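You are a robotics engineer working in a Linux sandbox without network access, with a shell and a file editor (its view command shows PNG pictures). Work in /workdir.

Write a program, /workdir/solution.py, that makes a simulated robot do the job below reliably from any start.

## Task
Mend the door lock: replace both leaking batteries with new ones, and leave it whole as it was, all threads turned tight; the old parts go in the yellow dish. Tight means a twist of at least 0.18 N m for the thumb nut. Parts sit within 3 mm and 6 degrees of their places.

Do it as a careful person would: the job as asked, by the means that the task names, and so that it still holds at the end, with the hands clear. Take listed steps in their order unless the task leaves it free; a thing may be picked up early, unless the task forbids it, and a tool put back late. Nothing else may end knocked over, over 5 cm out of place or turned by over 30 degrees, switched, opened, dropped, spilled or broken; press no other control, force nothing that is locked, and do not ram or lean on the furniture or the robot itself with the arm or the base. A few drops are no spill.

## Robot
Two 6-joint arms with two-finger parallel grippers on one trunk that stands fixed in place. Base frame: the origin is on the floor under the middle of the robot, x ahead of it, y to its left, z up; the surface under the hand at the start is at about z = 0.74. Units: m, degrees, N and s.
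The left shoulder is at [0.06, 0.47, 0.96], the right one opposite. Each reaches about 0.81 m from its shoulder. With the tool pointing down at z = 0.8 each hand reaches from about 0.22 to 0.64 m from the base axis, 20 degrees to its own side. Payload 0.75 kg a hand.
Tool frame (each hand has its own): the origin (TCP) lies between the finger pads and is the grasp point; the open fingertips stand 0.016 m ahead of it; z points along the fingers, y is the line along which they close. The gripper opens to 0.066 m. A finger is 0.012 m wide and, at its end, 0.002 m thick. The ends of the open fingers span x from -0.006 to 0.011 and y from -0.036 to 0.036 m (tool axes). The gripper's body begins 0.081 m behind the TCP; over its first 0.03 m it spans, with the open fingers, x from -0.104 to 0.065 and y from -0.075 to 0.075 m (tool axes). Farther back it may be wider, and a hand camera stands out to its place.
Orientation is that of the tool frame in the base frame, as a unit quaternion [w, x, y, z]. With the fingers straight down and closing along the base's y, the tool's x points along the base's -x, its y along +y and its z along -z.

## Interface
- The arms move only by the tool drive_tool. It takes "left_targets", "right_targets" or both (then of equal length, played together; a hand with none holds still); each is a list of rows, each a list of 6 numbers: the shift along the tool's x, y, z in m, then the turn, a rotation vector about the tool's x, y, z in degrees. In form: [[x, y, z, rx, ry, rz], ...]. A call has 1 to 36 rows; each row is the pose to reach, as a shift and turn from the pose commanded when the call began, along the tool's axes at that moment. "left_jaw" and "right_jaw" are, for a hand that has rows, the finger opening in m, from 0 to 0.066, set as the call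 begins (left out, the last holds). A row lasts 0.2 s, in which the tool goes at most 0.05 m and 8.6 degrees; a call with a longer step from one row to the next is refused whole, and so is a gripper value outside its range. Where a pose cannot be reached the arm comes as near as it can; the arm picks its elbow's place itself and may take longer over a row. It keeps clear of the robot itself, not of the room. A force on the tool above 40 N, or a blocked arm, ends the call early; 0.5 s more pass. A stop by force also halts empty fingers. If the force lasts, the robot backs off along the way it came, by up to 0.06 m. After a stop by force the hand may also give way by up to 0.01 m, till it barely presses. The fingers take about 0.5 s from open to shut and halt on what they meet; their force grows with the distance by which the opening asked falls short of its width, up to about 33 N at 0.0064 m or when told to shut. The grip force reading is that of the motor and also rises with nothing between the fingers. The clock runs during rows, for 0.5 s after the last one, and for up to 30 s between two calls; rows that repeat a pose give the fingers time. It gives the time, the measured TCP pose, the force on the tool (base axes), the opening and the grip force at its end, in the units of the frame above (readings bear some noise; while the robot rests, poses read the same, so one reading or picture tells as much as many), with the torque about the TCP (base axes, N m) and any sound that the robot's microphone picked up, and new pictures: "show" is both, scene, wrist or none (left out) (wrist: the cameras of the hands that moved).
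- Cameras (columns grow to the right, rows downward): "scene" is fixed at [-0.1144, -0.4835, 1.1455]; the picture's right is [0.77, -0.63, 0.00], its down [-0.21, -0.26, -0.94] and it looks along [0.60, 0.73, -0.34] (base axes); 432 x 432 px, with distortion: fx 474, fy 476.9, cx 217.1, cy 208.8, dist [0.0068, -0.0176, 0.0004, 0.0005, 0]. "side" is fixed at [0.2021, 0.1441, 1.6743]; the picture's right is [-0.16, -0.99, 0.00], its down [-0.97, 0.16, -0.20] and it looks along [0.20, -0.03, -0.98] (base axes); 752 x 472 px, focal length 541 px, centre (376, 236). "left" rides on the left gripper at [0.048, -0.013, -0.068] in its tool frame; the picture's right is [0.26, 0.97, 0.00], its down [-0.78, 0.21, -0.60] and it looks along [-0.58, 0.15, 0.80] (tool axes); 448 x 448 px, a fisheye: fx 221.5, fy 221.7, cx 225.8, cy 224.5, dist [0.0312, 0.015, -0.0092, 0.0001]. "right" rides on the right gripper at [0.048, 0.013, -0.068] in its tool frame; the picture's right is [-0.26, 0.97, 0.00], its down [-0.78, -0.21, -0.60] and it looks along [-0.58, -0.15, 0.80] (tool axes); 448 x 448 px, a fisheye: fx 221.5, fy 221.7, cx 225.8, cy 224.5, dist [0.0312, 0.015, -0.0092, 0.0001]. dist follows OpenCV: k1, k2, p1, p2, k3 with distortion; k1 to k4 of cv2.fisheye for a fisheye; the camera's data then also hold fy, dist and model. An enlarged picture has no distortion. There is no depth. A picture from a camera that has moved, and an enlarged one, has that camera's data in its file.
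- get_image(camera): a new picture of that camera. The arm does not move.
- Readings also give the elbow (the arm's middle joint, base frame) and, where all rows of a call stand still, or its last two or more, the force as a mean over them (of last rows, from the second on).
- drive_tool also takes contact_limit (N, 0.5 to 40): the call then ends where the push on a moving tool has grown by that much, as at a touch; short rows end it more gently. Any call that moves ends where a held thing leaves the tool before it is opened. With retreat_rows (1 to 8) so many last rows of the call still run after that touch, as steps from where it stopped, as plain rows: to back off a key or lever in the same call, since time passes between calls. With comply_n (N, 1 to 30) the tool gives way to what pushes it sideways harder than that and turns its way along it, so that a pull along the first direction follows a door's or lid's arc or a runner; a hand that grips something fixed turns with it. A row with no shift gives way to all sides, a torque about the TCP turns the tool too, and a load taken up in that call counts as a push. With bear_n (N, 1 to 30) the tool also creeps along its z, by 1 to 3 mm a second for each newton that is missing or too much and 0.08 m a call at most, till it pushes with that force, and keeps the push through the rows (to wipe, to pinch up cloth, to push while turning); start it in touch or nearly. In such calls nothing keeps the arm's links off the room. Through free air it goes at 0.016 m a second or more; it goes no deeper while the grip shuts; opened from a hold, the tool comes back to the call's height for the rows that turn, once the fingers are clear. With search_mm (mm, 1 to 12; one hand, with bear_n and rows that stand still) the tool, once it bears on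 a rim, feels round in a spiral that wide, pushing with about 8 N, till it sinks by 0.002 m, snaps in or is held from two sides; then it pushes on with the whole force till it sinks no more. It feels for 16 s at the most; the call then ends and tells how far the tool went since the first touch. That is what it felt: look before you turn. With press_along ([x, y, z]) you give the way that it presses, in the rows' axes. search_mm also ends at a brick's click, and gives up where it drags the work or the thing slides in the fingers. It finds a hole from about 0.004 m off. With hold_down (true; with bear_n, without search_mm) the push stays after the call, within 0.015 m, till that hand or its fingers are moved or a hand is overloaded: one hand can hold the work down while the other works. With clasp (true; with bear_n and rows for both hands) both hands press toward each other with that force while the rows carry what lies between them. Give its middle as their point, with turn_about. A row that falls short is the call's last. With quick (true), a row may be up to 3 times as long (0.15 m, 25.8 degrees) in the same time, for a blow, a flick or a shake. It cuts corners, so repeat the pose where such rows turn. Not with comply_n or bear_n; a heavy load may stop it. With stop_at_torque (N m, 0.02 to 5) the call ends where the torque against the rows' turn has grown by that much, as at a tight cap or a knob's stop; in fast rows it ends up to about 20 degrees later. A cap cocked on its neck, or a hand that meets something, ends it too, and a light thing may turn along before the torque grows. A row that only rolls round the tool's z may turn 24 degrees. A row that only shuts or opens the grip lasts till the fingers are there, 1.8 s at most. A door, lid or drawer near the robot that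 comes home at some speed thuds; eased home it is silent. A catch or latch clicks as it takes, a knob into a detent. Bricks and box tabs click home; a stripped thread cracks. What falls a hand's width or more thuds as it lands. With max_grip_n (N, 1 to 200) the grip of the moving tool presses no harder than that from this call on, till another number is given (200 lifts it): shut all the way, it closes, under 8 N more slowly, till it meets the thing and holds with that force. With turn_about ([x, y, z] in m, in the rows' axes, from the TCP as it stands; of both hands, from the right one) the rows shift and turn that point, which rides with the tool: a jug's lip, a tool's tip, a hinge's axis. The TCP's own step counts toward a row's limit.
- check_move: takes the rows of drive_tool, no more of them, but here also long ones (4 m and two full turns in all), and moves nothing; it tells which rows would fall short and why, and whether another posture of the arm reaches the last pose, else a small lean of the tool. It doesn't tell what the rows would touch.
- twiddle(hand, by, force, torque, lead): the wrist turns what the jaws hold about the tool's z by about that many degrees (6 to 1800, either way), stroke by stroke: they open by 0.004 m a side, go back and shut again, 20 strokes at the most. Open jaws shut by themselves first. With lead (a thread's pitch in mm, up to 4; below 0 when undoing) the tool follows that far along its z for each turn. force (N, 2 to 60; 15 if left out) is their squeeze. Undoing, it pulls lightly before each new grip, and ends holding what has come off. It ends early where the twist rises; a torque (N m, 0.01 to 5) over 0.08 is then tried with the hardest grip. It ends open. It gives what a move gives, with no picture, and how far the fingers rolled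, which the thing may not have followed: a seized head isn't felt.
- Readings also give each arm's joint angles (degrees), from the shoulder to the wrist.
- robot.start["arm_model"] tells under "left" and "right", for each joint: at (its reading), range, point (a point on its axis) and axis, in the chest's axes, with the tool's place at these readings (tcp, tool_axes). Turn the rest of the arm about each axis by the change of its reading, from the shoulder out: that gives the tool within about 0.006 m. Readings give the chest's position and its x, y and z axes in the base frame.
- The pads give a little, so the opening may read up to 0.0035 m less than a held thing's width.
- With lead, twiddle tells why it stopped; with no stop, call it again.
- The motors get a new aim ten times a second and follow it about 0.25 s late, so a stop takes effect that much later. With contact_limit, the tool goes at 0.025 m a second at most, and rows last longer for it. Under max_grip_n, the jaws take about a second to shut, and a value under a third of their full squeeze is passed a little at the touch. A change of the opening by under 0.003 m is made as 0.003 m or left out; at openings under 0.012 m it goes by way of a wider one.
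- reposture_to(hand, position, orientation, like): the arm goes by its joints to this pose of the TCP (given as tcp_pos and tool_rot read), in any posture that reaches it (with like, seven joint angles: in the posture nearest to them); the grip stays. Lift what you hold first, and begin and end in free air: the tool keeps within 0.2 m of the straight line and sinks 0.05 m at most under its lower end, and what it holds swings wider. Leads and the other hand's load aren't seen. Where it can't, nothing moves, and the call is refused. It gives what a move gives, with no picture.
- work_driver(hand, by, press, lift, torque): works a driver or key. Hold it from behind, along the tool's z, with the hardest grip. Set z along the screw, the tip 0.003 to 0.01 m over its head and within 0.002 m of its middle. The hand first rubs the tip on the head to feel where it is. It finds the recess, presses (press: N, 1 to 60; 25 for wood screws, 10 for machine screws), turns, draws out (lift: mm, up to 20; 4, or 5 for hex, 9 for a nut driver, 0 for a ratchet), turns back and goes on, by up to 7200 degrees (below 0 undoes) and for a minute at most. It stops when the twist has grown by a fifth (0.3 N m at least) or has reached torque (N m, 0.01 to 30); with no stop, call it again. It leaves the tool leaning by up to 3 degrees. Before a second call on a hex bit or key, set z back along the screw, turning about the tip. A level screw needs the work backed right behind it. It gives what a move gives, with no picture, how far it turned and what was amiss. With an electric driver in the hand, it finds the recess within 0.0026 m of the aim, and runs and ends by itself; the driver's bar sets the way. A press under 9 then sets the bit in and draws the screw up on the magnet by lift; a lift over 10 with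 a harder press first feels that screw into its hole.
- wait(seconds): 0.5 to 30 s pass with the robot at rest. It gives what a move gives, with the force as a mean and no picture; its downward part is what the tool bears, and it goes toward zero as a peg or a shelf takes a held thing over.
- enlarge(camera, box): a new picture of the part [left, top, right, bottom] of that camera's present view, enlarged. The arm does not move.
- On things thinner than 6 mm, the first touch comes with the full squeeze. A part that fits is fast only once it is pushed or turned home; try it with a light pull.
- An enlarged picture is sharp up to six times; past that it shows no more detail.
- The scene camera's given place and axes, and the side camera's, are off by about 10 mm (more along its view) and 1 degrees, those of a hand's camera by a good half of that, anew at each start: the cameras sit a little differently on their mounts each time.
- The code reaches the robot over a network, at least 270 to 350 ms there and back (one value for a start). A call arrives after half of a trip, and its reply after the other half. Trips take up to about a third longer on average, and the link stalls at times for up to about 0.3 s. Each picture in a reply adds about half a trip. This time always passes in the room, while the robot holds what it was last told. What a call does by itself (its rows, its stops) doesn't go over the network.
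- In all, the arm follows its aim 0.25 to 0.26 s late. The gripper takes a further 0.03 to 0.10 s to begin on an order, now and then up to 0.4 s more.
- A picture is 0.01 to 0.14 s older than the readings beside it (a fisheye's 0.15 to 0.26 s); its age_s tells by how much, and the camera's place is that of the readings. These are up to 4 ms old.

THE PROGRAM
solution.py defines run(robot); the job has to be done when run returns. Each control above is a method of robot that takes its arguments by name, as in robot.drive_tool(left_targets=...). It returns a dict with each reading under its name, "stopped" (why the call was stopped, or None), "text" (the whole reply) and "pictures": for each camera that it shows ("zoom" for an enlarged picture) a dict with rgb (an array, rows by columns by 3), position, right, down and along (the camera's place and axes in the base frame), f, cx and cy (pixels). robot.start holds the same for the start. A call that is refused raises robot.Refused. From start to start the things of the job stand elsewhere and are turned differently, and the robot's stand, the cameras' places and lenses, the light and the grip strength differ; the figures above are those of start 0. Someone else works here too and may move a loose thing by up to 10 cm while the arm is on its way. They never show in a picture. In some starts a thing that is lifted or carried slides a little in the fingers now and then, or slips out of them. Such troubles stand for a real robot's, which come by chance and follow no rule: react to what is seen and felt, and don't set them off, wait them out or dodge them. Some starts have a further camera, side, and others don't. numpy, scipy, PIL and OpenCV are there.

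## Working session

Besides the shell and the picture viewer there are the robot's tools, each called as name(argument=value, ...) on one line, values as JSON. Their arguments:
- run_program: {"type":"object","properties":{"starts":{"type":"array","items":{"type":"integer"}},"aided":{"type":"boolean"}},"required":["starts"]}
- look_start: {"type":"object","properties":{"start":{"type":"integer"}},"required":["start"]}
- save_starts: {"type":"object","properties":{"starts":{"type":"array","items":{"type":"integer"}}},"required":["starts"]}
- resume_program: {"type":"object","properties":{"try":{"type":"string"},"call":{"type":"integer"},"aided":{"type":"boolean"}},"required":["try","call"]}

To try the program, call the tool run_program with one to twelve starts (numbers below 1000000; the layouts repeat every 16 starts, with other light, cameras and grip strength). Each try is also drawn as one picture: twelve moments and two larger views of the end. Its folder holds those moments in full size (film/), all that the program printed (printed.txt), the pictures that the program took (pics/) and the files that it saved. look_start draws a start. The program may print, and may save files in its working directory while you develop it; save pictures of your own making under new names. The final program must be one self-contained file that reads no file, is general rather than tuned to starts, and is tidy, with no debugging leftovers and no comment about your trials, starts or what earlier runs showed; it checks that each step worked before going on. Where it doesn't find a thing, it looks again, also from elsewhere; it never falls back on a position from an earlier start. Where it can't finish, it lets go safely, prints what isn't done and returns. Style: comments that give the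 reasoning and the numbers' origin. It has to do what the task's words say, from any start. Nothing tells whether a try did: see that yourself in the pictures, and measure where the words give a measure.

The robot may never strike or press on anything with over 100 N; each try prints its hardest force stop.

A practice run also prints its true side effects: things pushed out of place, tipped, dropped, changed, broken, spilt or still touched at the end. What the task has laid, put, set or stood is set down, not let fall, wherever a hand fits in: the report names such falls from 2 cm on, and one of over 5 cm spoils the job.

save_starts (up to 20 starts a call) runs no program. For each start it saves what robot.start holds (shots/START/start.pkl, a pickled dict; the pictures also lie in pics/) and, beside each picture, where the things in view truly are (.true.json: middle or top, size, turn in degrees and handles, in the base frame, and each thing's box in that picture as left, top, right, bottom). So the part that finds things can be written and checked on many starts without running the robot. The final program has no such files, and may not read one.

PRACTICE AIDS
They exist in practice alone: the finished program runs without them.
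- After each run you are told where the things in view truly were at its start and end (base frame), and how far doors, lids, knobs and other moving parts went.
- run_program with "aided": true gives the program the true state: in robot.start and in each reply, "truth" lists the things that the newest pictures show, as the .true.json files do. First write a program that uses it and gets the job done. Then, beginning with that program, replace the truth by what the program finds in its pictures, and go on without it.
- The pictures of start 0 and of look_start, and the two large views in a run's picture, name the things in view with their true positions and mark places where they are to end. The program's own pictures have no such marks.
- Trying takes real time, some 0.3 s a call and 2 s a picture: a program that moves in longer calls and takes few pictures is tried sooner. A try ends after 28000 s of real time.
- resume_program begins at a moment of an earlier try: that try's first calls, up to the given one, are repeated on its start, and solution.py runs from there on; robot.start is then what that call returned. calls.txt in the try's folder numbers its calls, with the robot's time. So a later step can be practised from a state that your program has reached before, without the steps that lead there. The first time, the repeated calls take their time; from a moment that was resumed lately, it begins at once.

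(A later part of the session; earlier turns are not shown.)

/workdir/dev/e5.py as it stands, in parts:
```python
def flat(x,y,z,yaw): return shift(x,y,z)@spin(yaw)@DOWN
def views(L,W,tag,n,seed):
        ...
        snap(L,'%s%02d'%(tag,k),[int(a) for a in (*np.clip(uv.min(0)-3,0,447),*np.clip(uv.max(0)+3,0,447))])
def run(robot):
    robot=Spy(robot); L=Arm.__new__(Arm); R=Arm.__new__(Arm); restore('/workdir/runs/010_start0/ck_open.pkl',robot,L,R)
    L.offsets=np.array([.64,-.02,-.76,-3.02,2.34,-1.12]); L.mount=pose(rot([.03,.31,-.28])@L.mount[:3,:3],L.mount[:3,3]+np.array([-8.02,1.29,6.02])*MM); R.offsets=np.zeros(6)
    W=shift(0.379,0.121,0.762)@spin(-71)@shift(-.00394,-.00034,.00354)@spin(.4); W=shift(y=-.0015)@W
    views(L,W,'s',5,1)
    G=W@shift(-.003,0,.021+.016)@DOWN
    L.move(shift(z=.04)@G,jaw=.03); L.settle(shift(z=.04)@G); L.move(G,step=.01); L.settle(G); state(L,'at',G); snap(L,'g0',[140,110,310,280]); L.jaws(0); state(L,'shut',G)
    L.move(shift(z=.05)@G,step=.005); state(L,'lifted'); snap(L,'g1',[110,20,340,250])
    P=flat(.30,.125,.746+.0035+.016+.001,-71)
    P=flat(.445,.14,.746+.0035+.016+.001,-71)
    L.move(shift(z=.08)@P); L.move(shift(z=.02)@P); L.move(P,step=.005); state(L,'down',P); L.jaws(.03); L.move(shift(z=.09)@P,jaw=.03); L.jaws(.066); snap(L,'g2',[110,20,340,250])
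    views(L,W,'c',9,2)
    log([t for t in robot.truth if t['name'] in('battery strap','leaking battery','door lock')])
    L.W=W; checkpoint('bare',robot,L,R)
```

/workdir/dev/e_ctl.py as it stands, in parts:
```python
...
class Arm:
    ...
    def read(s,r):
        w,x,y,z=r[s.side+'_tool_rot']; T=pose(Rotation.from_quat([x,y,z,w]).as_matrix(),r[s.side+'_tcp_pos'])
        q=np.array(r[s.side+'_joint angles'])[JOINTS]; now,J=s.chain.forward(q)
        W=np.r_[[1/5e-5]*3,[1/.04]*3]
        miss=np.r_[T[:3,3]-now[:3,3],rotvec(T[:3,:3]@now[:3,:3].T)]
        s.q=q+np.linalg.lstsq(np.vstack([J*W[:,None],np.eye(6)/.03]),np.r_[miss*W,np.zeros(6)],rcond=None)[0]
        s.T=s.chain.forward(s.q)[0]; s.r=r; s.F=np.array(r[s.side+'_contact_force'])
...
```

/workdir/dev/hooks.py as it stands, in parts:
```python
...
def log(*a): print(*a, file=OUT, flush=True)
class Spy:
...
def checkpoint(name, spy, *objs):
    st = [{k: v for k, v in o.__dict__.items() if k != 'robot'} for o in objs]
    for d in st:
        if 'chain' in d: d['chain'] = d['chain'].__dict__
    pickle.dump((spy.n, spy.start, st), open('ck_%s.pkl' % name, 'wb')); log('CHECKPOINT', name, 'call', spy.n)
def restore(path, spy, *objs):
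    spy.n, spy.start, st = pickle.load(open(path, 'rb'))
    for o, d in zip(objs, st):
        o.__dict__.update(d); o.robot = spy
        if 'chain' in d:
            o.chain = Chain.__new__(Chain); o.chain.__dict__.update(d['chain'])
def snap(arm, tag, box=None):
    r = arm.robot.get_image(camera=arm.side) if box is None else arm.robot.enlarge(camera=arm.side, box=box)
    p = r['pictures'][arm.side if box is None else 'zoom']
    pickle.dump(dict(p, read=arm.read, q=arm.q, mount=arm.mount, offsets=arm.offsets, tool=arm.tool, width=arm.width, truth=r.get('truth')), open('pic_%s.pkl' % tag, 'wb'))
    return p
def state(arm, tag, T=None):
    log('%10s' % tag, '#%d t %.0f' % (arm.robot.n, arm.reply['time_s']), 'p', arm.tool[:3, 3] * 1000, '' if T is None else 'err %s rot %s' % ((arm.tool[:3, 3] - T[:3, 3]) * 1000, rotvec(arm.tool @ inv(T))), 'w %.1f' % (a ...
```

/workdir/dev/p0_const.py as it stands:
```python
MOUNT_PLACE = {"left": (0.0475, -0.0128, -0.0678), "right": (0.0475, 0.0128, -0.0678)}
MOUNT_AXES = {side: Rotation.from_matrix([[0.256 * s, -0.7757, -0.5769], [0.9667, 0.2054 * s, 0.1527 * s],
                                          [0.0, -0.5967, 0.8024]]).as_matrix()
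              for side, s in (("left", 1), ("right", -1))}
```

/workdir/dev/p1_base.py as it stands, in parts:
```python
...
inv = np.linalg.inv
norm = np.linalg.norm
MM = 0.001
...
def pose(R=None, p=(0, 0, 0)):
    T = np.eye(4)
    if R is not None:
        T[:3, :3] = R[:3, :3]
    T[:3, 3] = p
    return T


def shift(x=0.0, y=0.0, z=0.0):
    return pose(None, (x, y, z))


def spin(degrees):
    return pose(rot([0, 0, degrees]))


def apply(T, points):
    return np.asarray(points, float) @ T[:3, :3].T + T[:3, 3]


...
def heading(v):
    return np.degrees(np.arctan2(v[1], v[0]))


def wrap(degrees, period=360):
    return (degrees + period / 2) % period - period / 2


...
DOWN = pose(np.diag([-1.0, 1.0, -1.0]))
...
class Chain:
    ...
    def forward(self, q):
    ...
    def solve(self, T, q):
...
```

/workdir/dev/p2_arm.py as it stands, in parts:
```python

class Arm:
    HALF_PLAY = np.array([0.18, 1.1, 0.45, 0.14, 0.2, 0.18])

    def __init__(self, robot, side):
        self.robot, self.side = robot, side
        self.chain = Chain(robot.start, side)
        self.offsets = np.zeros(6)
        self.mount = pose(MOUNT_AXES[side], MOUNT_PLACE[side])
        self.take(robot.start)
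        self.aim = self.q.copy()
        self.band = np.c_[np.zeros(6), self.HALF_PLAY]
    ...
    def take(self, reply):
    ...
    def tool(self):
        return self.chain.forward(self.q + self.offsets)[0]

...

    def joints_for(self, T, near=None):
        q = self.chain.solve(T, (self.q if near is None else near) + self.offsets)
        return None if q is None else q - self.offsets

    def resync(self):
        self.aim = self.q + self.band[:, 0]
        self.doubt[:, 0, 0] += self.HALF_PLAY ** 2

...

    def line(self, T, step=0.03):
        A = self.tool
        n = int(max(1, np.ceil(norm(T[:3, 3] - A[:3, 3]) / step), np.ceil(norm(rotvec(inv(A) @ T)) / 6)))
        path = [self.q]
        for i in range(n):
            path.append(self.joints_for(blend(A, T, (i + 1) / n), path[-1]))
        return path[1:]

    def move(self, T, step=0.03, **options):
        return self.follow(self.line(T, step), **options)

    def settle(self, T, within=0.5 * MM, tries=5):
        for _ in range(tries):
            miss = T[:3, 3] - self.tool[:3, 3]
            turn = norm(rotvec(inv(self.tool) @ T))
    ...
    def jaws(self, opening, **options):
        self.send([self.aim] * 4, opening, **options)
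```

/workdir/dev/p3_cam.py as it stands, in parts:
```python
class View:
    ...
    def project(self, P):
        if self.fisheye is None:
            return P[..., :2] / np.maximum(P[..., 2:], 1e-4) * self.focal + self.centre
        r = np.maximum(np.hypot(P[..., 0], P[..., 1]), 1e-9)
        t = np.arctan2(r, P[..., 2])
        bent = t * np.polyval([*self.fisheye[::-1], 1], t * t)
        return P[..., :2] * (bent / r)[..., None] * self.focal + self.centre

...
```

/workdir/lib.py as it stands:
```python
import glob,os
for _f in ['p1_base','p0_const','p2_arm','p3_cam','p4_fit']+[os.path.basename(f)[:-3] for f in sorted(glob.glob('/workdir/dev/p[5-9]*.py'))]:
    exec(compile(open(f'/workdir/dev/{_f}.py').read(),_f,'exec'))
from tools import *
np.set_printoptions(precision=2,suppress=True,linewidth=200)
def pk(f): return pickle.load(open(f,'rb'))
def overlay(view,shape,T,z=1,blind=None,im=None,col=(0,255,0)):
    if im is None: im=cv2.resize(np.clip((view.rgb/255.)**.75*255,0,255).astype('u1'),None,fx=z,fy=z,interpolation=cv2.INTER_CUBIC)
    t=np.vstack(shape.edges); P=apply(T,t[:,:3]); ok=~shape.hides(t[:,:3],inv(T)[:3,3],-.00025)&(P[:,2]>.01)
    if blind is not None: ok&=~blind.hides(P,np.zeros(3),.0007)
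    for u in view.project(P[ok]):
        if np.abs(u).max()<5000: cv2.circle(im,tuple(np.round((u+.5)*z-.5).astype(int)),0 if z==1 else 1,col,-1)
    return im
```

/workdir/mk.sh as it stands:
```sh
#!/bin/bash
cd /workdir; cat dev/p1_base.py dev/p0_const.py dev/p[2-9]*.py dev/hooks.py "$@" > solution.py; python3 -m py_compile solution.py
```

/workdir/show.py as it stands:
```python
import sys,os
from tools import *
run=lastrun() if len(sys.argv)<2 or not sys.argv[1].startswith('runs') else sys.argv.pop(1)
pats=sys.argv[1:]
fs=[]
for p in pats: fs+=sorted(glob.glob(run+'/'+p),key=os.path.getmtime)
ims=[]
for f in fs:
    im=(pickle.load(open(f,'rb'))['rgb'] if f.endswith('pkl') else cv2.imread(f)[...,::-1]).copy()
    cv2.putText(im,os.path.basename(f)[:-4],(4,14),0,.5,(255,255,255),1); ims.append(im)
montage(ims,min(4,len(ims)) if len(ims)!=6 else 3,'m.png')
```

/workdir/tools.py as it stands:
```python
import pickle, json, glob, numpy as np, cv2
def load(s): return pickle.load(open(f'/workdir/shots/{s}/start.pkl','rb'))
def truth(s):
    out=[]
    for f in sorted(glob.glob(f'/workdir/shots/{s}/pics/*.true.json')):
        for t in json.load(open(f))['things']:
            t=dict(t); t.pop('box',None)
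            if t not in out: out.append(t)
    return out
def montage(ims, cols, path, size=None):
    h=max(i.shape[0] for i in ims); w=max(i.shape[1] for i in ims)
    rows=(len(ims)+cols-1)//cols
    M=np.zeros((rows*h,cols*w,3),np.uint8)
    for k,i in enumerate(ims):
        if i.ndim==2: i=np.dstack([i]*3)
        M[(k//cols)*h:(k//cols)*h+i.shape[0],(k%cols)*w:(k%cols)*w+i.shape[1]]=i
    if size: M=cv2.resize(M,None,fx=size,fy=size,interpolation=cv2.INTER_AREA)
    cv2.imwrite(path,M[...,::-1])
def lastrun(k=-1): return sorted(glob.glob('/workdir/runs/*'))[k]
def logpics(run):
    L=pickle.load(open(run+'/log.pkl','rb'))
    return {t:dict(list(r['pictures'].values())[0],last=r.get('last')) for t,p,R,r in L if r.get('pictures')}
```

```bash
cd /workdir && python3 - <<'EOF'
s=open('dev/p2_arm.py').read()
a=s.index("    def joints_for"); b=s.index("    def resync")
s=s[:a]+'''    def joints_for(self, T):
        reach = T[:3, 3] - self.chain.points[1]
        seed = np.array([-heading(reach), 25, 85, 0, 65, 0])
        seed[5] = -wrap(heading((inv(self.chain.forward(seed)[0]) @ T)[:2, 0]))
        q = self.chain.solve(T, seed)
        if q is None:
            return None
        q -= self.offsets
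        q[5] = wrap(q[5])
        low, high = self.chain.limits.T
        return q if (q > low + 4).all() and (q < high - 4).all() else None

'''+s[b:]
a=s.index("    def line"); b=s.index("    def move")
s=s[:a]+'''    def line(self, T, step=0.03):
        goal = self.joints_for(T)
        if goal is None:
            raise Trouble("a pose is out of the %s arm's reach" % self.side)
        here, turn = self.tool[:3, 3], np.abs(goal - self.q)
        n = int(np.ceil(max(1, norm(T[:3, 3] - here) / step, (turn[0] + turn[3] + turn[5] + turn[4]) / 7)))
        path = []
        for t in np.arange(1, n + 1) / n:
            q = self.q + self.offsets + t * (goal - self.q)
            straight = self.chain.solve(pose(self.chain.forward(q)[0], here + t * (T[:3, 3] - here)), q)
            path.append((q if straight is None else straight) - self.offsets)
        return path

'''+s[b:]
s+='''
    def roll(self, to, jaw=None, rate=22, **options):
        n = max(1, int(np.ceil(abs(to - self.aim[5]) / rate)))
        options[self.side + "_targets"] = [[0, 0, 0, 0, 0, (self.aim[5] - to) * (i + 1) / n] for i in range(n)]
        if jaw is not None:
            options[self.side + "_jaw"] = float(jaw)
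        self.take(self.robot.drive_tool(**options))
        self.aim = np.r_[self.aim[:5], to]
        if self.reply["stopped"]:
            self.resync()
        return not self.reply["stopped"]
'''
s=s.replace("\n\nclass Arm:","\n\nclass Trouble(Exception):\n    pass\n\n\nclass Arm:",1)
open('dev/p2_arm.py','w').write(s)
EOF
python3 -c "
from lib import *
class Rb: start=load(0)
for side in('left','right'):
  A=Arm(Rb,side)
  for yaw in(-170,-90,0,80,170):
    print(A.joints_for(shift(.38,.1 if side=='left' else -.1,.8)@spin(yaw)@DOWN))
"; ./mk.sh dev/e5.py
```

```text
[  49.16   38.62   83.07   -0.04   58.29 -120.87]
[ 49.17  38.64  83.02  -0.03  58.37 -40.86]
[49.15 38.66 82.99  0.05 58.39 49.08]
[ 49.14  38.64  83.03   0.05  58.31 129.07]
[  49.15   38.61   83.07   -0.03   58.28 -140.88]
[  49.15   38.6    83.09   -0.04   58.28 -140.87]
[ 49.14  38.6   83.09   0.03  58.29 139.08]
[49.14 38.62 83.06  0.04 58.37 49.08]
[ 49.15  38.62  83.05  -0.03  58.38 -30.87]
[  49.15   38.6    83.08   -0.05   58.3  -120.86]
```

resume_program(try="010_start0", call=165, aided=true)

```text
start 0: the program ran to its end; ended at 477 s after 59 calls; force stops 0; side effects: none; picture: runs/013_start0/film.png
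truly, at the start (base frame, m): door lock middle [0.392, 0.184, 0.778], turned -71.0 degrees; battery cover middle [0.379, 0.121, 0.779], turned -71.0 degrees; fresh battery middle [0.541, -0.064, 0.748], turned -31.0 degrees; fresh battery middle [0.456, -0.158, 0.755], turned 121.0 degrees; thumb nut middle [0.363, 0.169, 0.803], turned -71.0 degrees; thumb nut middle [0.395, 0.074, 0.803], turned -71.0 degrees; yellow dish top [0.279, -0.101, 0.75], turned -90.0 degrees; yellow dish middle [0.279, -0.101, 0.758], turned -90.0 degrees; repair tray middle [0.34, 0.093, 0.747], turned -90.0 degrees; cell rest middle [0.414, -0.097, 0.753], turned -90.0 degrees; leaflet middle [0.7, 0.099, 0.873], turned -90.0 degrees; recycling tub middle [0.468, -0.31, 0.75], turned -90.0 degrees
truly, at the end (base frame, m): door lock middle [0.392, 0.181, 0.778], turned -71.0 degrees; battery strap middle [0.449, 0.132, 0.75], turned -71.0 degrees; battery cover middle [0.265, 0.193, 0.763], turned -72.0 degrees; fresh battery middle [0.541, -0.064, 0.748], turned -31.0 degrees; fresh battery middle [0.456, -0.159, 0.755], turned 121.0 degrees; thumb nut middle [0.283, 0.062, 0.753], turned -179.0 degrees; thumb nut middle [0.293, 0.011, 0.753], turned -131.0 degrees; leaking battery middle [0.373, 0.137, 0.773], turned -71.0 degrees; leaking battery middle [0.385, 0.101, 0.773], turned -71.0 degrees; yellow dish top [0.279, -0.102, 0.75], turned -90.0 degrees; repair tray middle [0.341, 0.092, 0.747], turned -90.0 degrees; cell rest middle [0.414, -0.098, 0.753], turned -90.0 degrees; yellow dish middle [0.279, -0.102, 0.758], turned -90.0 degrees; leaflet middle [0.7, 0.099, 0.873], turned -90.0 degrees; recycling tub middle [0.468, -0.31, 0.75], turned -90.0 degrees
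```

```bash
cd /workdir && cat runs/013_start0/log.txt | cut -c1-200; python3 show.py 'pic_g*.pkl' 'pic_c*.pkl'
```

```text
        at #186 t 404 p [376.7  125.54 802.92] err [ 0.3  -0.4   0.38] rot [ 0.18  0.06 -0.49] w 30.0 F [ 2.8 -2.9 -2.4] q6 -23
      shut #188 t 406 p [376.84 125.84 803.03] err [ 0.44 -0.1   0.49] rot [ 0.29 -0.03 -0.51] w 14.8 F [ 1.9 -1.8 -0.2] q6 -22
    lifted #189 t 410 p [375.53 126.11 853.32]  w 14.8 F [ 0.3 -1.8 -1.3] q6 -22
      down #193 t 417 p [446.11 139.2  766.53] err [ 1.11 -0.8   0.03] rot [0.26 0.07 0.12] w 14.8 F [ 9.  -7.9  1.5] q6 -29
[{'name': 'door lock', 'centre': [0.392, 0.181, 0.778], 'size': [0.27, 0.138, 0.064], 'yaw': -71.0, 'tilt': 0, 'foot_top_z': [0.746, 0.81]}, {'name': 'battery strap', 'centre': [0.449, 0.132, 0.75], '
CHECKPOINT bare call 224
```

View /workdir/m.png

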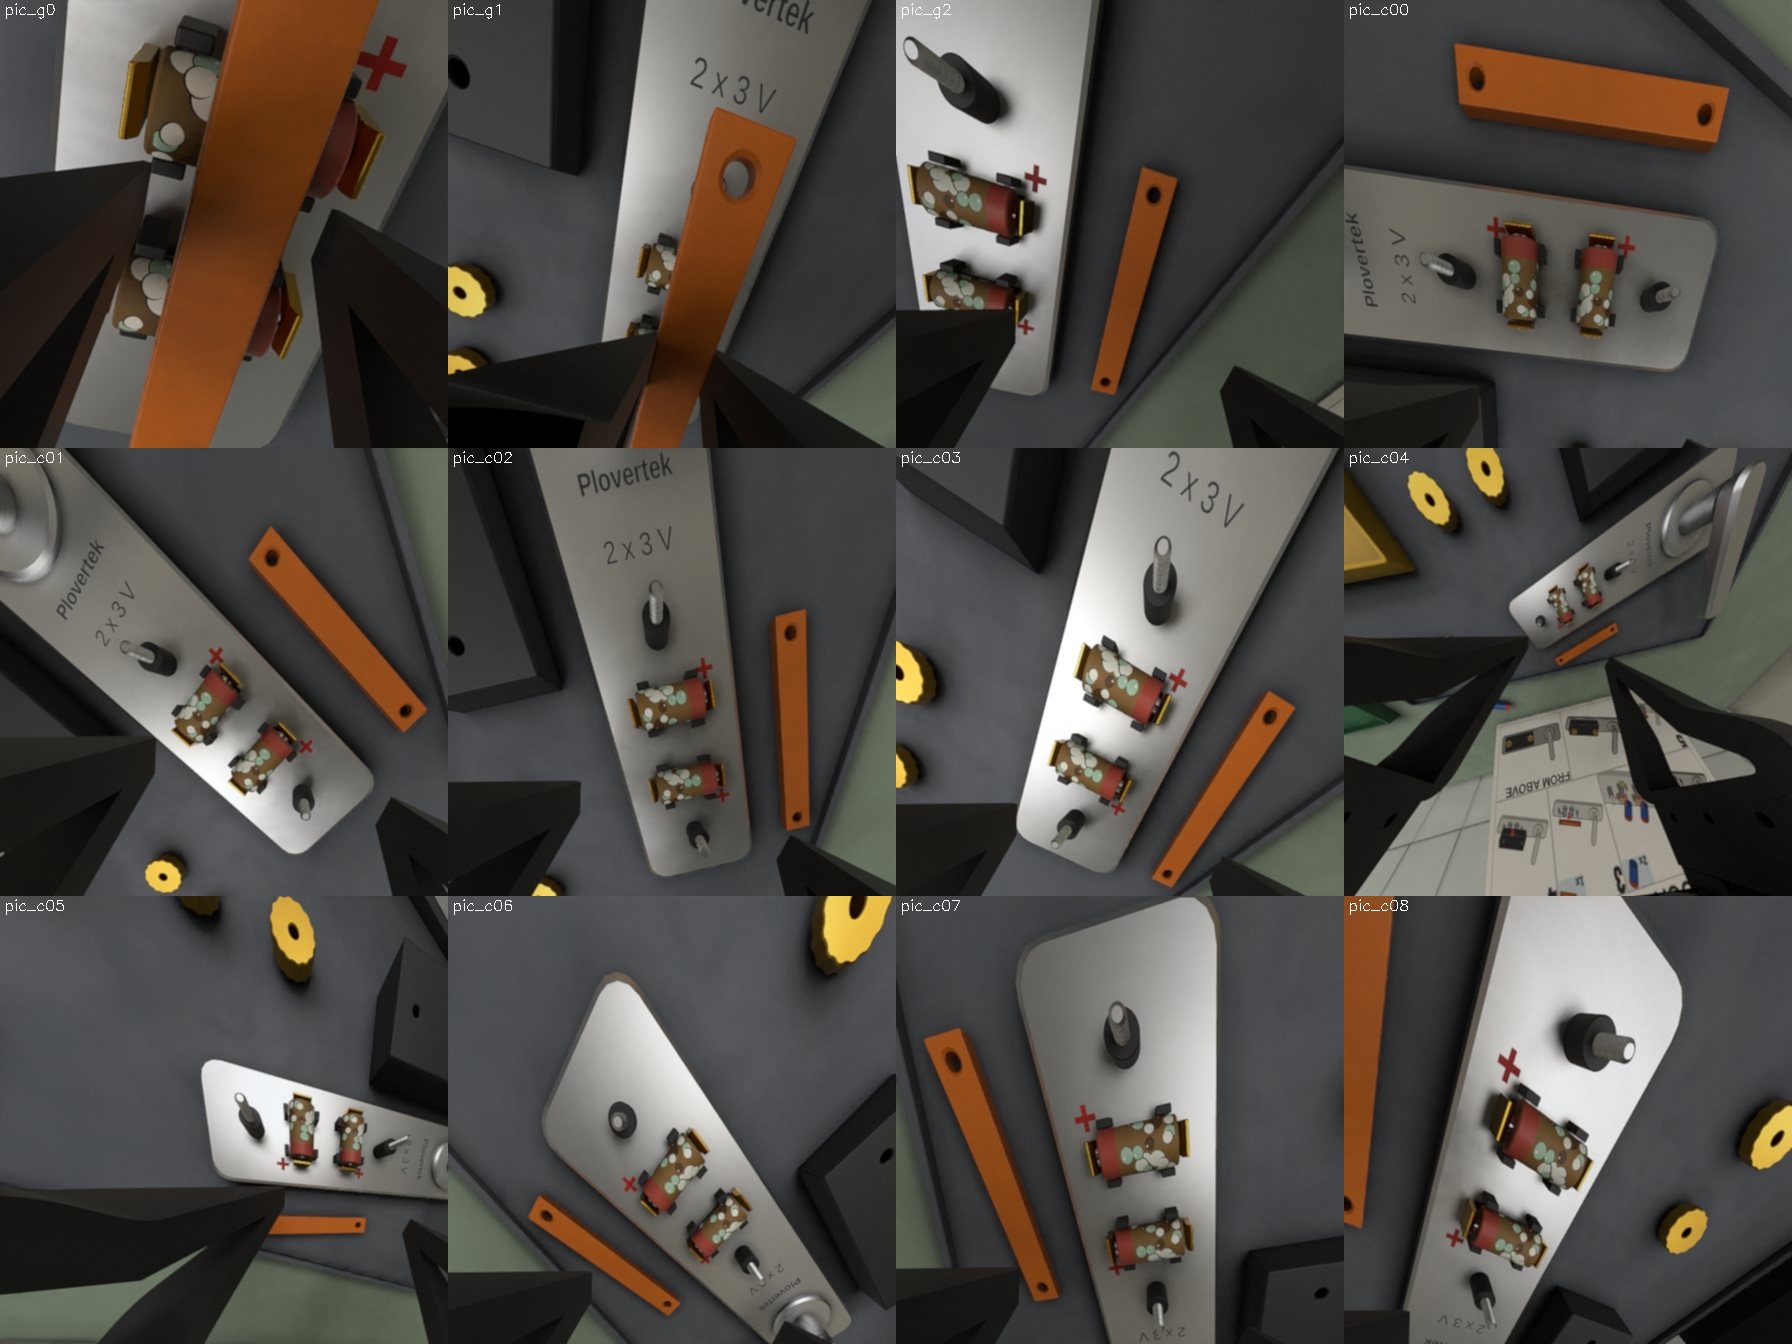

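```bash
cd /workdir && python3 - <<'EOF'
s=open('dev/e5.py').read()
s=s[:s.index('def run')]+'''def run(robot):
    robot=Spy(robot); L=Arm.__new__(Arm); R=Arm.__new__(Arm); restore('/workdir/runs/013_start0/ck_bare.pkl',robot,L,R); W=L.W
    for k,x in enumerate((-.019,.019)):
        G=W@shift(x,0,.005+.016)@spin(90)@DOWN@shift(-.0032)
        L.move(shift(z=.045)@G,jaw=.027); L.settle(shift(z=.045)@G); snap(L,'a%d'%k,[140,80,310,250]); L.move(shift(z=.02)@G,step=.01); L.settle(shift(z=.02)@G); L.move(G,step=.005); state(L,'at',G); snap(L,'b%d'%k,[160,140,290,270]); L.jaws(0); state(L,'shut',G)
        for z in (.003,.006,.009,.012,.016,.02,.03,.05):
            L.move(shift(z=z)@G,step=.002 if z<.025 else .01,free=False); state(L,'up',G); log([(t['centre'],t['tilt']) for t in robot.truth if t['name'] in('leaking battery','door lock')])
            if z in (.006,.016,.05): snap(L,'u%d_%d'%(k,z*1000),[140,110,310,280])
        P=flat(.34-.04*k,-.03,.746+.0035+.016+.003,-71)
        L.move(shift(z=.08)@P); L.move(shift(z=.02)@P); L.move(P,step=.005); state(L,'down',P); L.jaws(.03); L.move(shift(z=.09)@P,jaw=.03)
    L.jaws(.066)
    views(L,W,'e',12,3)
    log([t for t in robot.truth if t['name'] in('battery strap','leaking battery','door lock')])
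    checkpoint('empty',robot,L,R)
'''
open('dev/e6.py','w').write(s)
EOF
./mk.sh dev/e6.py
```

```text
(no output)
```

resume_program(try="013_start0", call=224, aided=true)

```text
start 0: the program ran to its end; ended at 660 s after 95 calls; force stops 0; side effects: none; picture: runs/014_start0/film.png
truly, at the start (base frame, m): door lock middle [0.392, 0.184, 0.778], turned -71.0 degrees; battery cover middle [0.379, 0.121, 0.779], turned -71.0 degrees; fresh battery middle [0.541, -0.064, 0.748], turned -31.0 degrees; fresh battery middle [0.456, -0.158, 0.755], turned 121.0 degrees; thumb nut middle [0.363, 0.169, 0.803], turned -71.0 degrees; thumb nut middle [0.395, 0.074, 0.803], turned -71.0 degrees; yellow dish top [0.279, -0.101, 0.75], turned -90.0 degrees; yellow dish middle [0.279, -0.101, 0.758], turned -90.0 degrees; repair tray middle [0.34, 0.093, 0.747], turned -90.0 degrees; cell rest middle [0.414, -0.097, 0.753], turned -90.0 degrees; leaflet middle [0.7, 0.099, 0.873], turned -90.0 degrees; recycling tub middle [0.468, -0.31, 0.75], turned -90.0 degrees
truly, at the end (base frame, m): door lock middle [0.39, 0.183, 0.778], turned -72.0 degrees; battery strap middle [0.449, 0.132, 0.75], turned -71.0 degrees; battery cover middle [0.265, 0.193, 0.763], turned -72.0 degrees; fresh battery middle [0.541, -0.064, 0.748], turned -31.0 degrees; fresh battery middle [0.456, -0.158, 0.755], turned 121.0 degrees; thumb nut middle [0.283, 0.063, 0.753], turned -179.0 degrees; thumb nut middle [0.293, 0.011, 0.753], turned -131.0 degrees; leaking battery middle [0.341, -0.029, 0.755], turned -161.0 degrees; leaking battery middle [0.303, -0.029, 0.755], turned -161.0 degrees; yellow dish top [0.273, -0.111, 0.75], turned -88.0 degrees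; repair tray middle [0.341, 0.093, 0.747], turned -90.0 degrees; cell rest middle [0.414, -0.098, 0.753], turned -90.0 degrees; yellow dish middle [0.273, -0.111, 0.758], turned -88.0 degrees; recycling tub middle [0.468, -0.31, 0.75], turned -90.0 degrees; leaflet middle [0.7, 0.099, 0.873], turned -90.0 degrees
```

```bash
cd /workdir && cat runs/014_start0/log.txt | cut -c1-200; python3 show.py 'pic_[abu]0*.pkl' 'pic_e0[02369].pkl' 'pic_e1*.pkl'
```

```text
        at #233 t 496 p [374.1  142.57 785.67] err [-0.01  0.47 -0.87] rot [ 0.17 -0.01 -0.06] w 27.0 F [ 3.6 -3.1 -2. ] q6 67
      shut #235 t 498 p [374.6  141.33 785.69] err [ 0.49 -0.77 -0.85] rot [-0.25 -0.11 -0.07] w 15.6 F [ 0.  -0.7 -1.1] q6 67
        up #236 t 500 p [374.6  141.17 787.73] err [ 0.5  -0.93  1.19] rot [ 0.1  -0.03 -0.12] w 15.6 F [-1.4  1.1 -7.5] q6 67
[([0.392, 0.181, 0.778], 0), ([0.373, 0.137, 0.775], 0), ([0.385, 0.101, 0.773], 0)]
        up #237 t 502 p [374.34 141.22 789.53] err [ 0.24 -0.88  2.99] rot [-0.18 -0.03 -0.18] w 15.6 F [ 12.8 -14.2 -12.2] q6 66
[([0.392, 0.181, 0.778], 0), ([0.373, 0.137, 0.777], 0), ([0.385, 0.101, 0.773], 0)]
   #239 drive_tool: None ['heard: pop']
        up #239 t 504 p [374.18 142.79 795.38] err [0.08 0.69 8.84] rot [ 0.16 -0.03 -0.14] w 15.6 F [ 1.4 -2.3 -8.5] q6 67
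[([0.392, 0.181, 0.778], 0), ([0.372, 0.139, 0.783], 0), ([0.385, 0.101, 0.773], 0)]
        up #240 t 506 p [374.97 141.76 798.51] err [ 0.86 -0.34 11.97] rot [ 0.12 -0.02 -0.05] w 15.6 F [-1.5  3.  -9.2] q6 67
[([0.392, 0.181, 0.778], 0), ([0.373, 0.137, 0.786], 0), ([0.385, 0.101, 0.773], 0)]
        up #241 t 508 p [373.94 142.07 803.24] err [-0.17 -0.03 16.7 ] rot [-0.25 -0.14 -0.03] w 15.6 F [ 11.9 -12.3  -5.8] q6 67
[([0.392, 0.181, 0.778], 0), ([0.372, 0.138, 0.791], 0), ([0.385, 0.101, 0.773], 0)]
        up #243 t 510 p [375.91 141.66 807.75] err [ 1.8  -0.44 21.21] rot [-0.04 -0.35 -0.02] w 15.6 F [-1.6  1.9 -8.2] q6 67
[([0.392, 0.181, 0.778], 0), ([0.374, 0.137, 0.795], 0), ([0.385, 0.101, 0.773], 0)]
        up #244 t 511 p [375.11 140.72 817.81] err [ 1.   -1.38 31.27] rot [-0.07 -0.35 -0.22] w 15.6 F [-0.7  1.5 -7.6] q6 67
[([0.392, 0.181, 0.778], 0), ([0.374, 0.137, 0.805], 0), ([0.385, 0.101, 0.773], 0)]
        up #245 t 513 p [374.76 140.95 837.48] err [ 0.66 -1.15 50.94] rot [-0.17 -0.36 -0.18] w 15.6 F [-0.4  1.  -9.2] q6 67
[([0.392, 0.181, 0.778], 0), ([0.373, 0.137, 0.825], 0), ([0.385, 0.101, 0.773], 0)]
      down #249 t 523 p [340.54 -29.35 766.2 ] err [ 0.54  0.65 -2.3 ] rot [ 0.15 -0.03  0.07] w 15.6 F [0.9 0.1 0.5] q6 -9
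        at #264 t 552 p [386.29 107.79 786.72] err [-0.43  1.53  0.18] rot [0.1  0.12 0.08] w 26.6 F [-7.8  7.2 -1.7] q6 68
      shut #266 t 554 p [386.6  106.2  787.84] err [-0.13 -0.06  1.3 ] rot [ 0.05 -0.13  0.05] w 15.6 F [-1.4  3.1  0.4] q6 69
        up #267 t 556 p [386.13 106.06 788.98] err [-0.6  -0.2   2.44] rot [ 0.21  0.   -0.03] w 15.6 F [ -5.8   4.6 -10.3] q6 69
[([0.392, 0.182, 0.779], 0), ([0.341, -0.029, 0.755], 7), ([0.384, 0.102, 0.775], 2)]
        up #268 t 558 p [386.14 106.05 789.28] err [-0.59 -0.2   2.74] rot [ 0.23  0.05 -0.01] w 15.6 F [  7.7  -8.6 -10.5] q6 69
[([0.392, 0.182, 0.779], 0), ([0.341, -0.029, 0.755], 7), ([0.384, 0.102, 0.775], 2)]
        up #270 t 560 p [385.93 106.16 789.45] err [-0.8  -0.1   2.91] rot [ 0.19  0.1  -0.04] w 15.6 F [  8.1  -8.8 -11.6] q6 69
[([0.392, 0.182, 0.779], 0), ([0.341, -0.029, 0.755], 7), ([0.384, 0.102, 0.775], 2)]
        up #271 t 562 p [385.67 106.51 790.89] err [-1.06  0.25  4.35] rot [ 0.39  0.27 -0.03] w 15.6 F [  3.9  -5.6 -16.1] q6 69
[([0.391, 0.183, 0.779], 1), ([0.341, -0.029, 0.755], 7), ([0.384, 0.102, 0.776], 1)]
        up #272 t 565 p [383.39 107.1  791.95] err [-3.34  0.84  5.41] rot [ 0.71  0.79 -0.22] w 15.6 F [  2.7  -6.1 -17.3] q6 68
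[([0.39, 0.183, 0.778], 0), ([0.341, -0.029, 0.755], 7), ([0.381, 0.103, 0.777], 1)]
        up #274 t 568 p [387.15 106.13 807.  ] err [ 0.42 -0.13 20.46] rot [ 0.01  0.29 -0.07] w 15.6 F [ 1.1 -2.4 -7.4] q6 68
[([0.39, 0.183, 0.778], 0), ([0.341, -0.029, 0.755], 7), ([0.385, 0.102, 0.793], 2)]
        up #275 t 570 p [386.97 106.48 815.17] err [ 0.25  0.22 28.63] rot [ 0.11 -0.11 -0.02] w 15.6 F [ 10.8 -10.8  -5.9] q6 69
[([0.39, 0.183, 0.778], 0), ([0.341, -0.029, 0.755], 7), ([0.385, 0.102, 0.801], 2)]
        up #276 t 572 p [386.79 106.1  835.75] err [ 0.07 -0.15 49.21] rot [ 0.05 -0.18 -0.08] w 15.6 F [-2.5  3.4 -8.1] q6 69
[([0.39, 0.183, 0.778], 0), ([0.341, -0.029, 0.755], 7), ([0.385, 0.102, 0.821], 2)]
      down #280 t 581 p [301.23 -29.47 769.71] err [1.23 0.53 1.21] rot [ 0.16 -0.16  0.02] w 15.6 F [-8.3 17.5  0.6] q6 -6
[{'name': 'door lock', 'centre': [0.39, 0.183, 0.778], 'size': [0.27, 0.138, 0.064], 'yaw': -72.0, 'tilt': 0, 'foot_top_z': [0.746, 0.81]}, {'name': 'battery strap', 'centre': [0.449, 0.132, 0.75], 's
CHECKPOINT empty call 319
```

View /workdir/m.png

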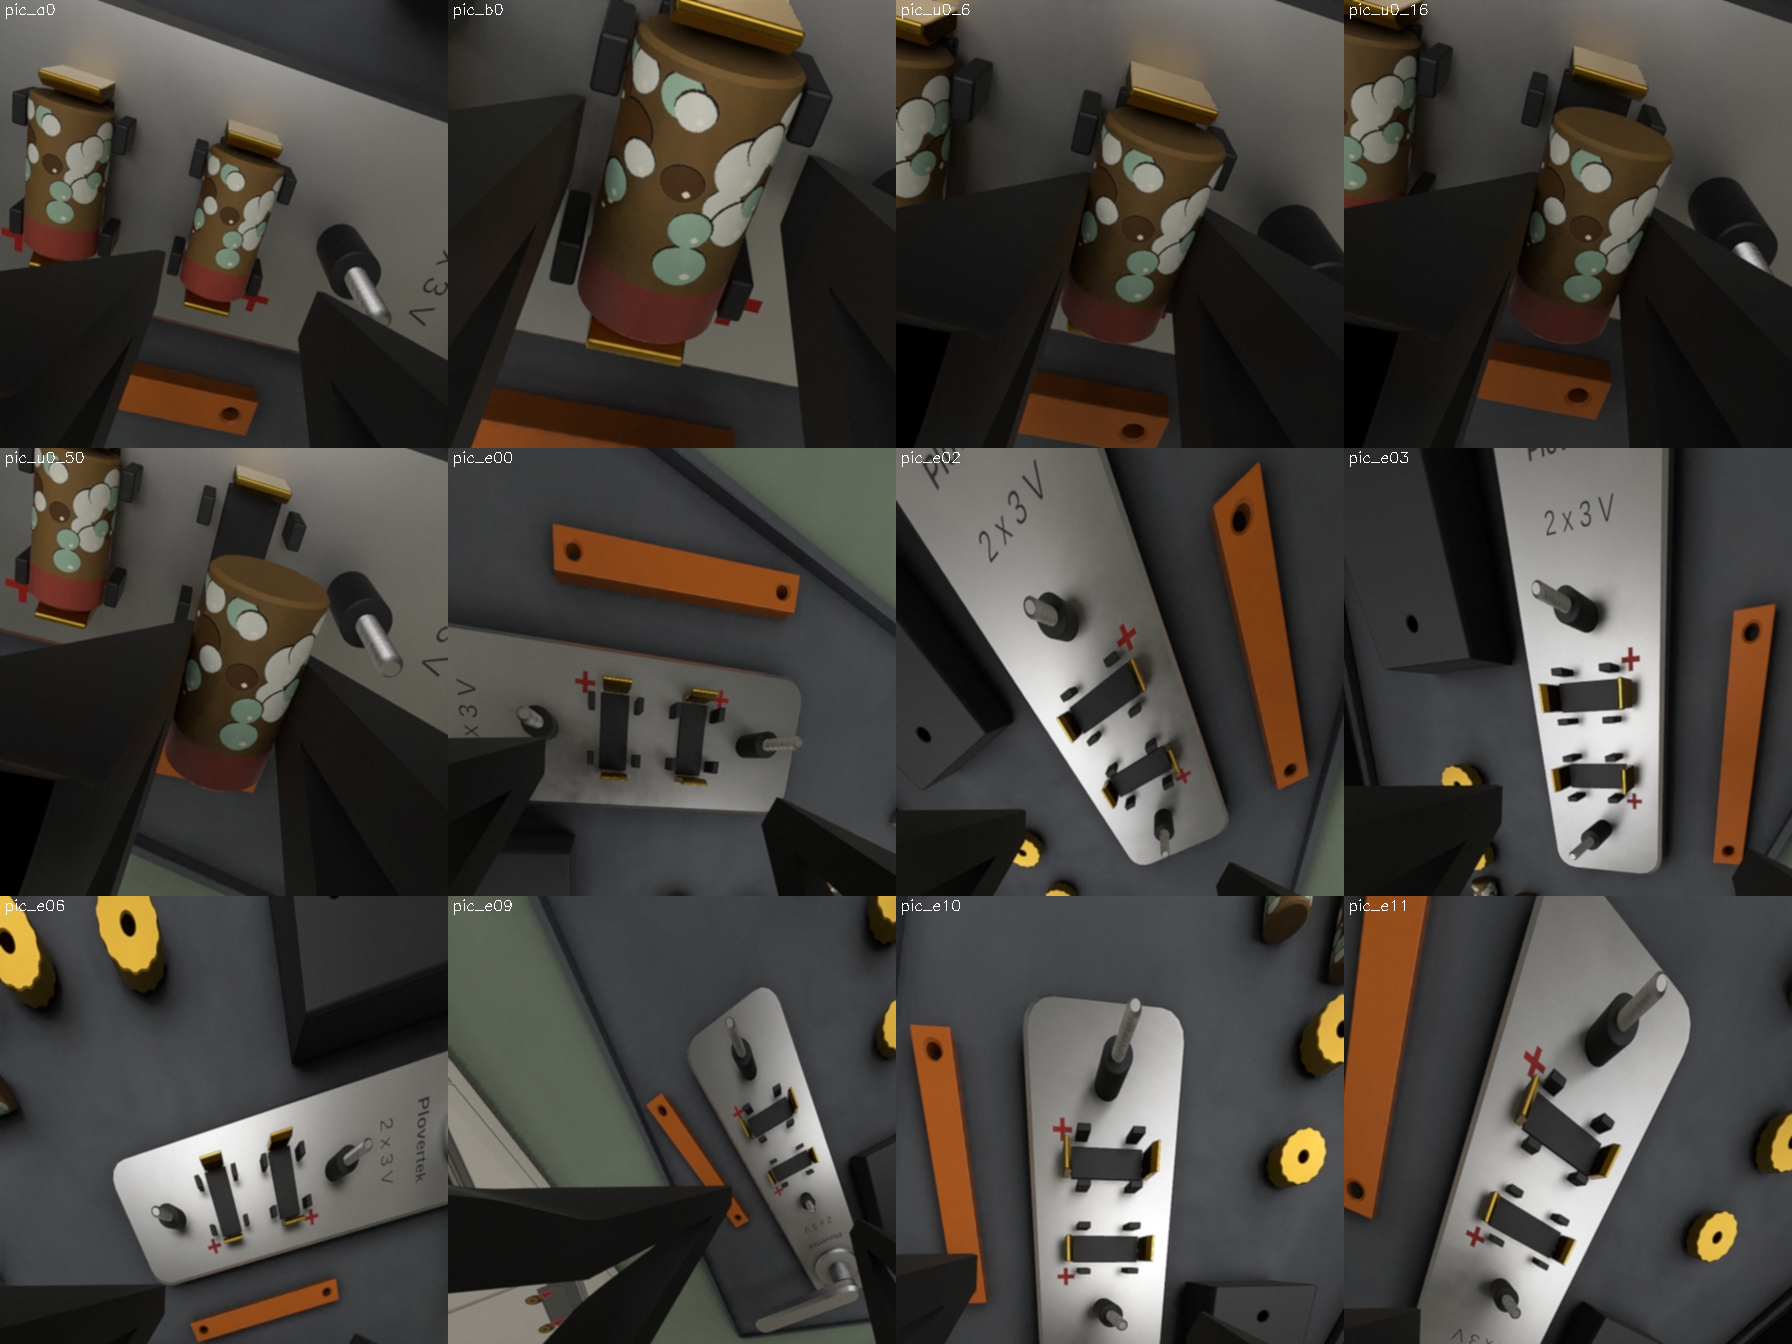

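```bash
cd /workdir && cat > a9.py <<'EOF'
from lib import *
import sys
W=shift(0.379,0.121,0.762)@spin(-71)@shift(-.00394,-.00034,.00354)@spin(.4); W=shift(-.002,-.0005)@W@spin(-.5)
def ortho(p,T,z,x0=-.11,x1=.10,h=.042,k=4.2):
    xs=np.arange(x0,x1,MM/k); ys=np.arange(h,-h,-MM/k); G=np.stack([*np.meshgrid(xs,ys),np.full((len(ys),len(xs)),z)],-1)
    u=View(p).project(apply(T,G)).astype('f4'); im=cv2.remap(p['rgb'],u[...,0],u[...,1],cv2.INTER_CUBIC); im=((im/255.)**.7*255).astype('u1')
    for x in np.arange(round(x0*100),x1*100):
        c=int(round((x*.01-x0)/MM*k)); im[::4,c]=(0,255,255); cv2.putText(im,'%d'%(x*10),(c+1,12),0,.35,(255,255,0),1)
    for y in range(-4,5): im[min(len(im)-1,int(round((h-y*.01)/MM*k))),::4]=(0,255,255)
    return im
if __name__=='__main__':
    ims=[]
    for n in('e00','e03','e06','e10','e02','e11'):
        p=pk(f'runs/014_start0/pic_{n}.pkl'); T=inv(p['tool']@p['mount'])@W; ims.append(ortho(p,T,0)); print(n,inv(T)[:3,3]*1000)
    montage(ims,2,'m.png')
EOF
python3 a9.py
```

```text
e00 [-26.24 -18.54 142.56]
e03 [ -5.29  66.54 167.75]
e06 [ 17.52  25.59 173.24]
e10 [-28.89  27.45 148.16]
e02 [-12.88  19.88 155.21]
e11 [-31.84  31.76 163.63]
```

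View /workdir/m.png

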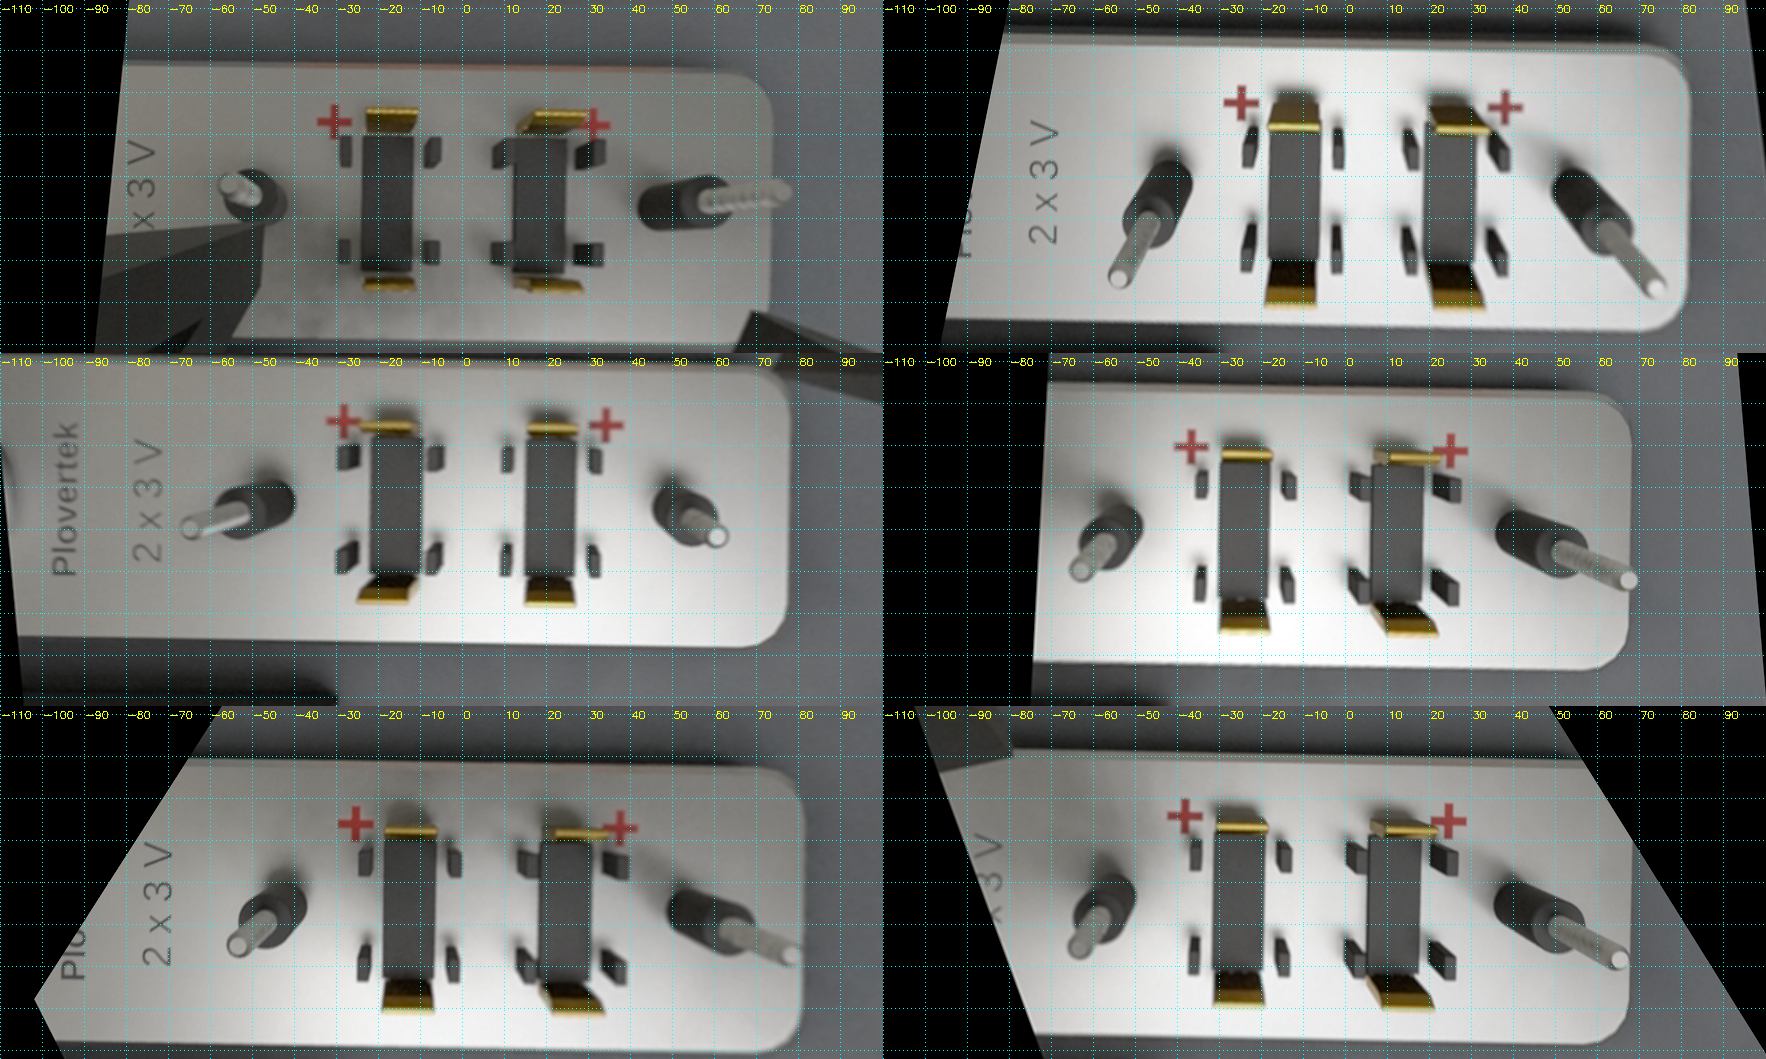

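```bash
cd /workdir && python3 -c "
from lib import *
print(pk('runs/014_start0/pic_e00.pkl')['mount'][:3,3]*1000, np.array(MOUNT_PLACE['left'])*1000)"; sed -i "s/^def ortho/M0=pose(rot([.03,.31,-.28])@MOUNT_AXES['left'],np.array(MOUNT_PLACE['left'])+np.array([-8.02,1.29,6.02])*MM)\ndef ortho/; s/p\['tool'\]@p\['mount'\]/p['tool']@M0/; s/@W@spin(-.5)/@W@spin(-1.3)/" a9.py; python3 a9.py
```

```text
[ 31.72 -10.31 -54.78] [ 47.5 -12.8 -67.8]
e00 [-27.38 -14.27 151.89]
e03 [-13.21  70.02 174.77]
e06 [ 15.09  19.46 181.35]
e10 [-24.09  27.26 157.31]
e02 [-19.79  25.15 161.28]
e11 [-25.89  35.48 170.87]
```

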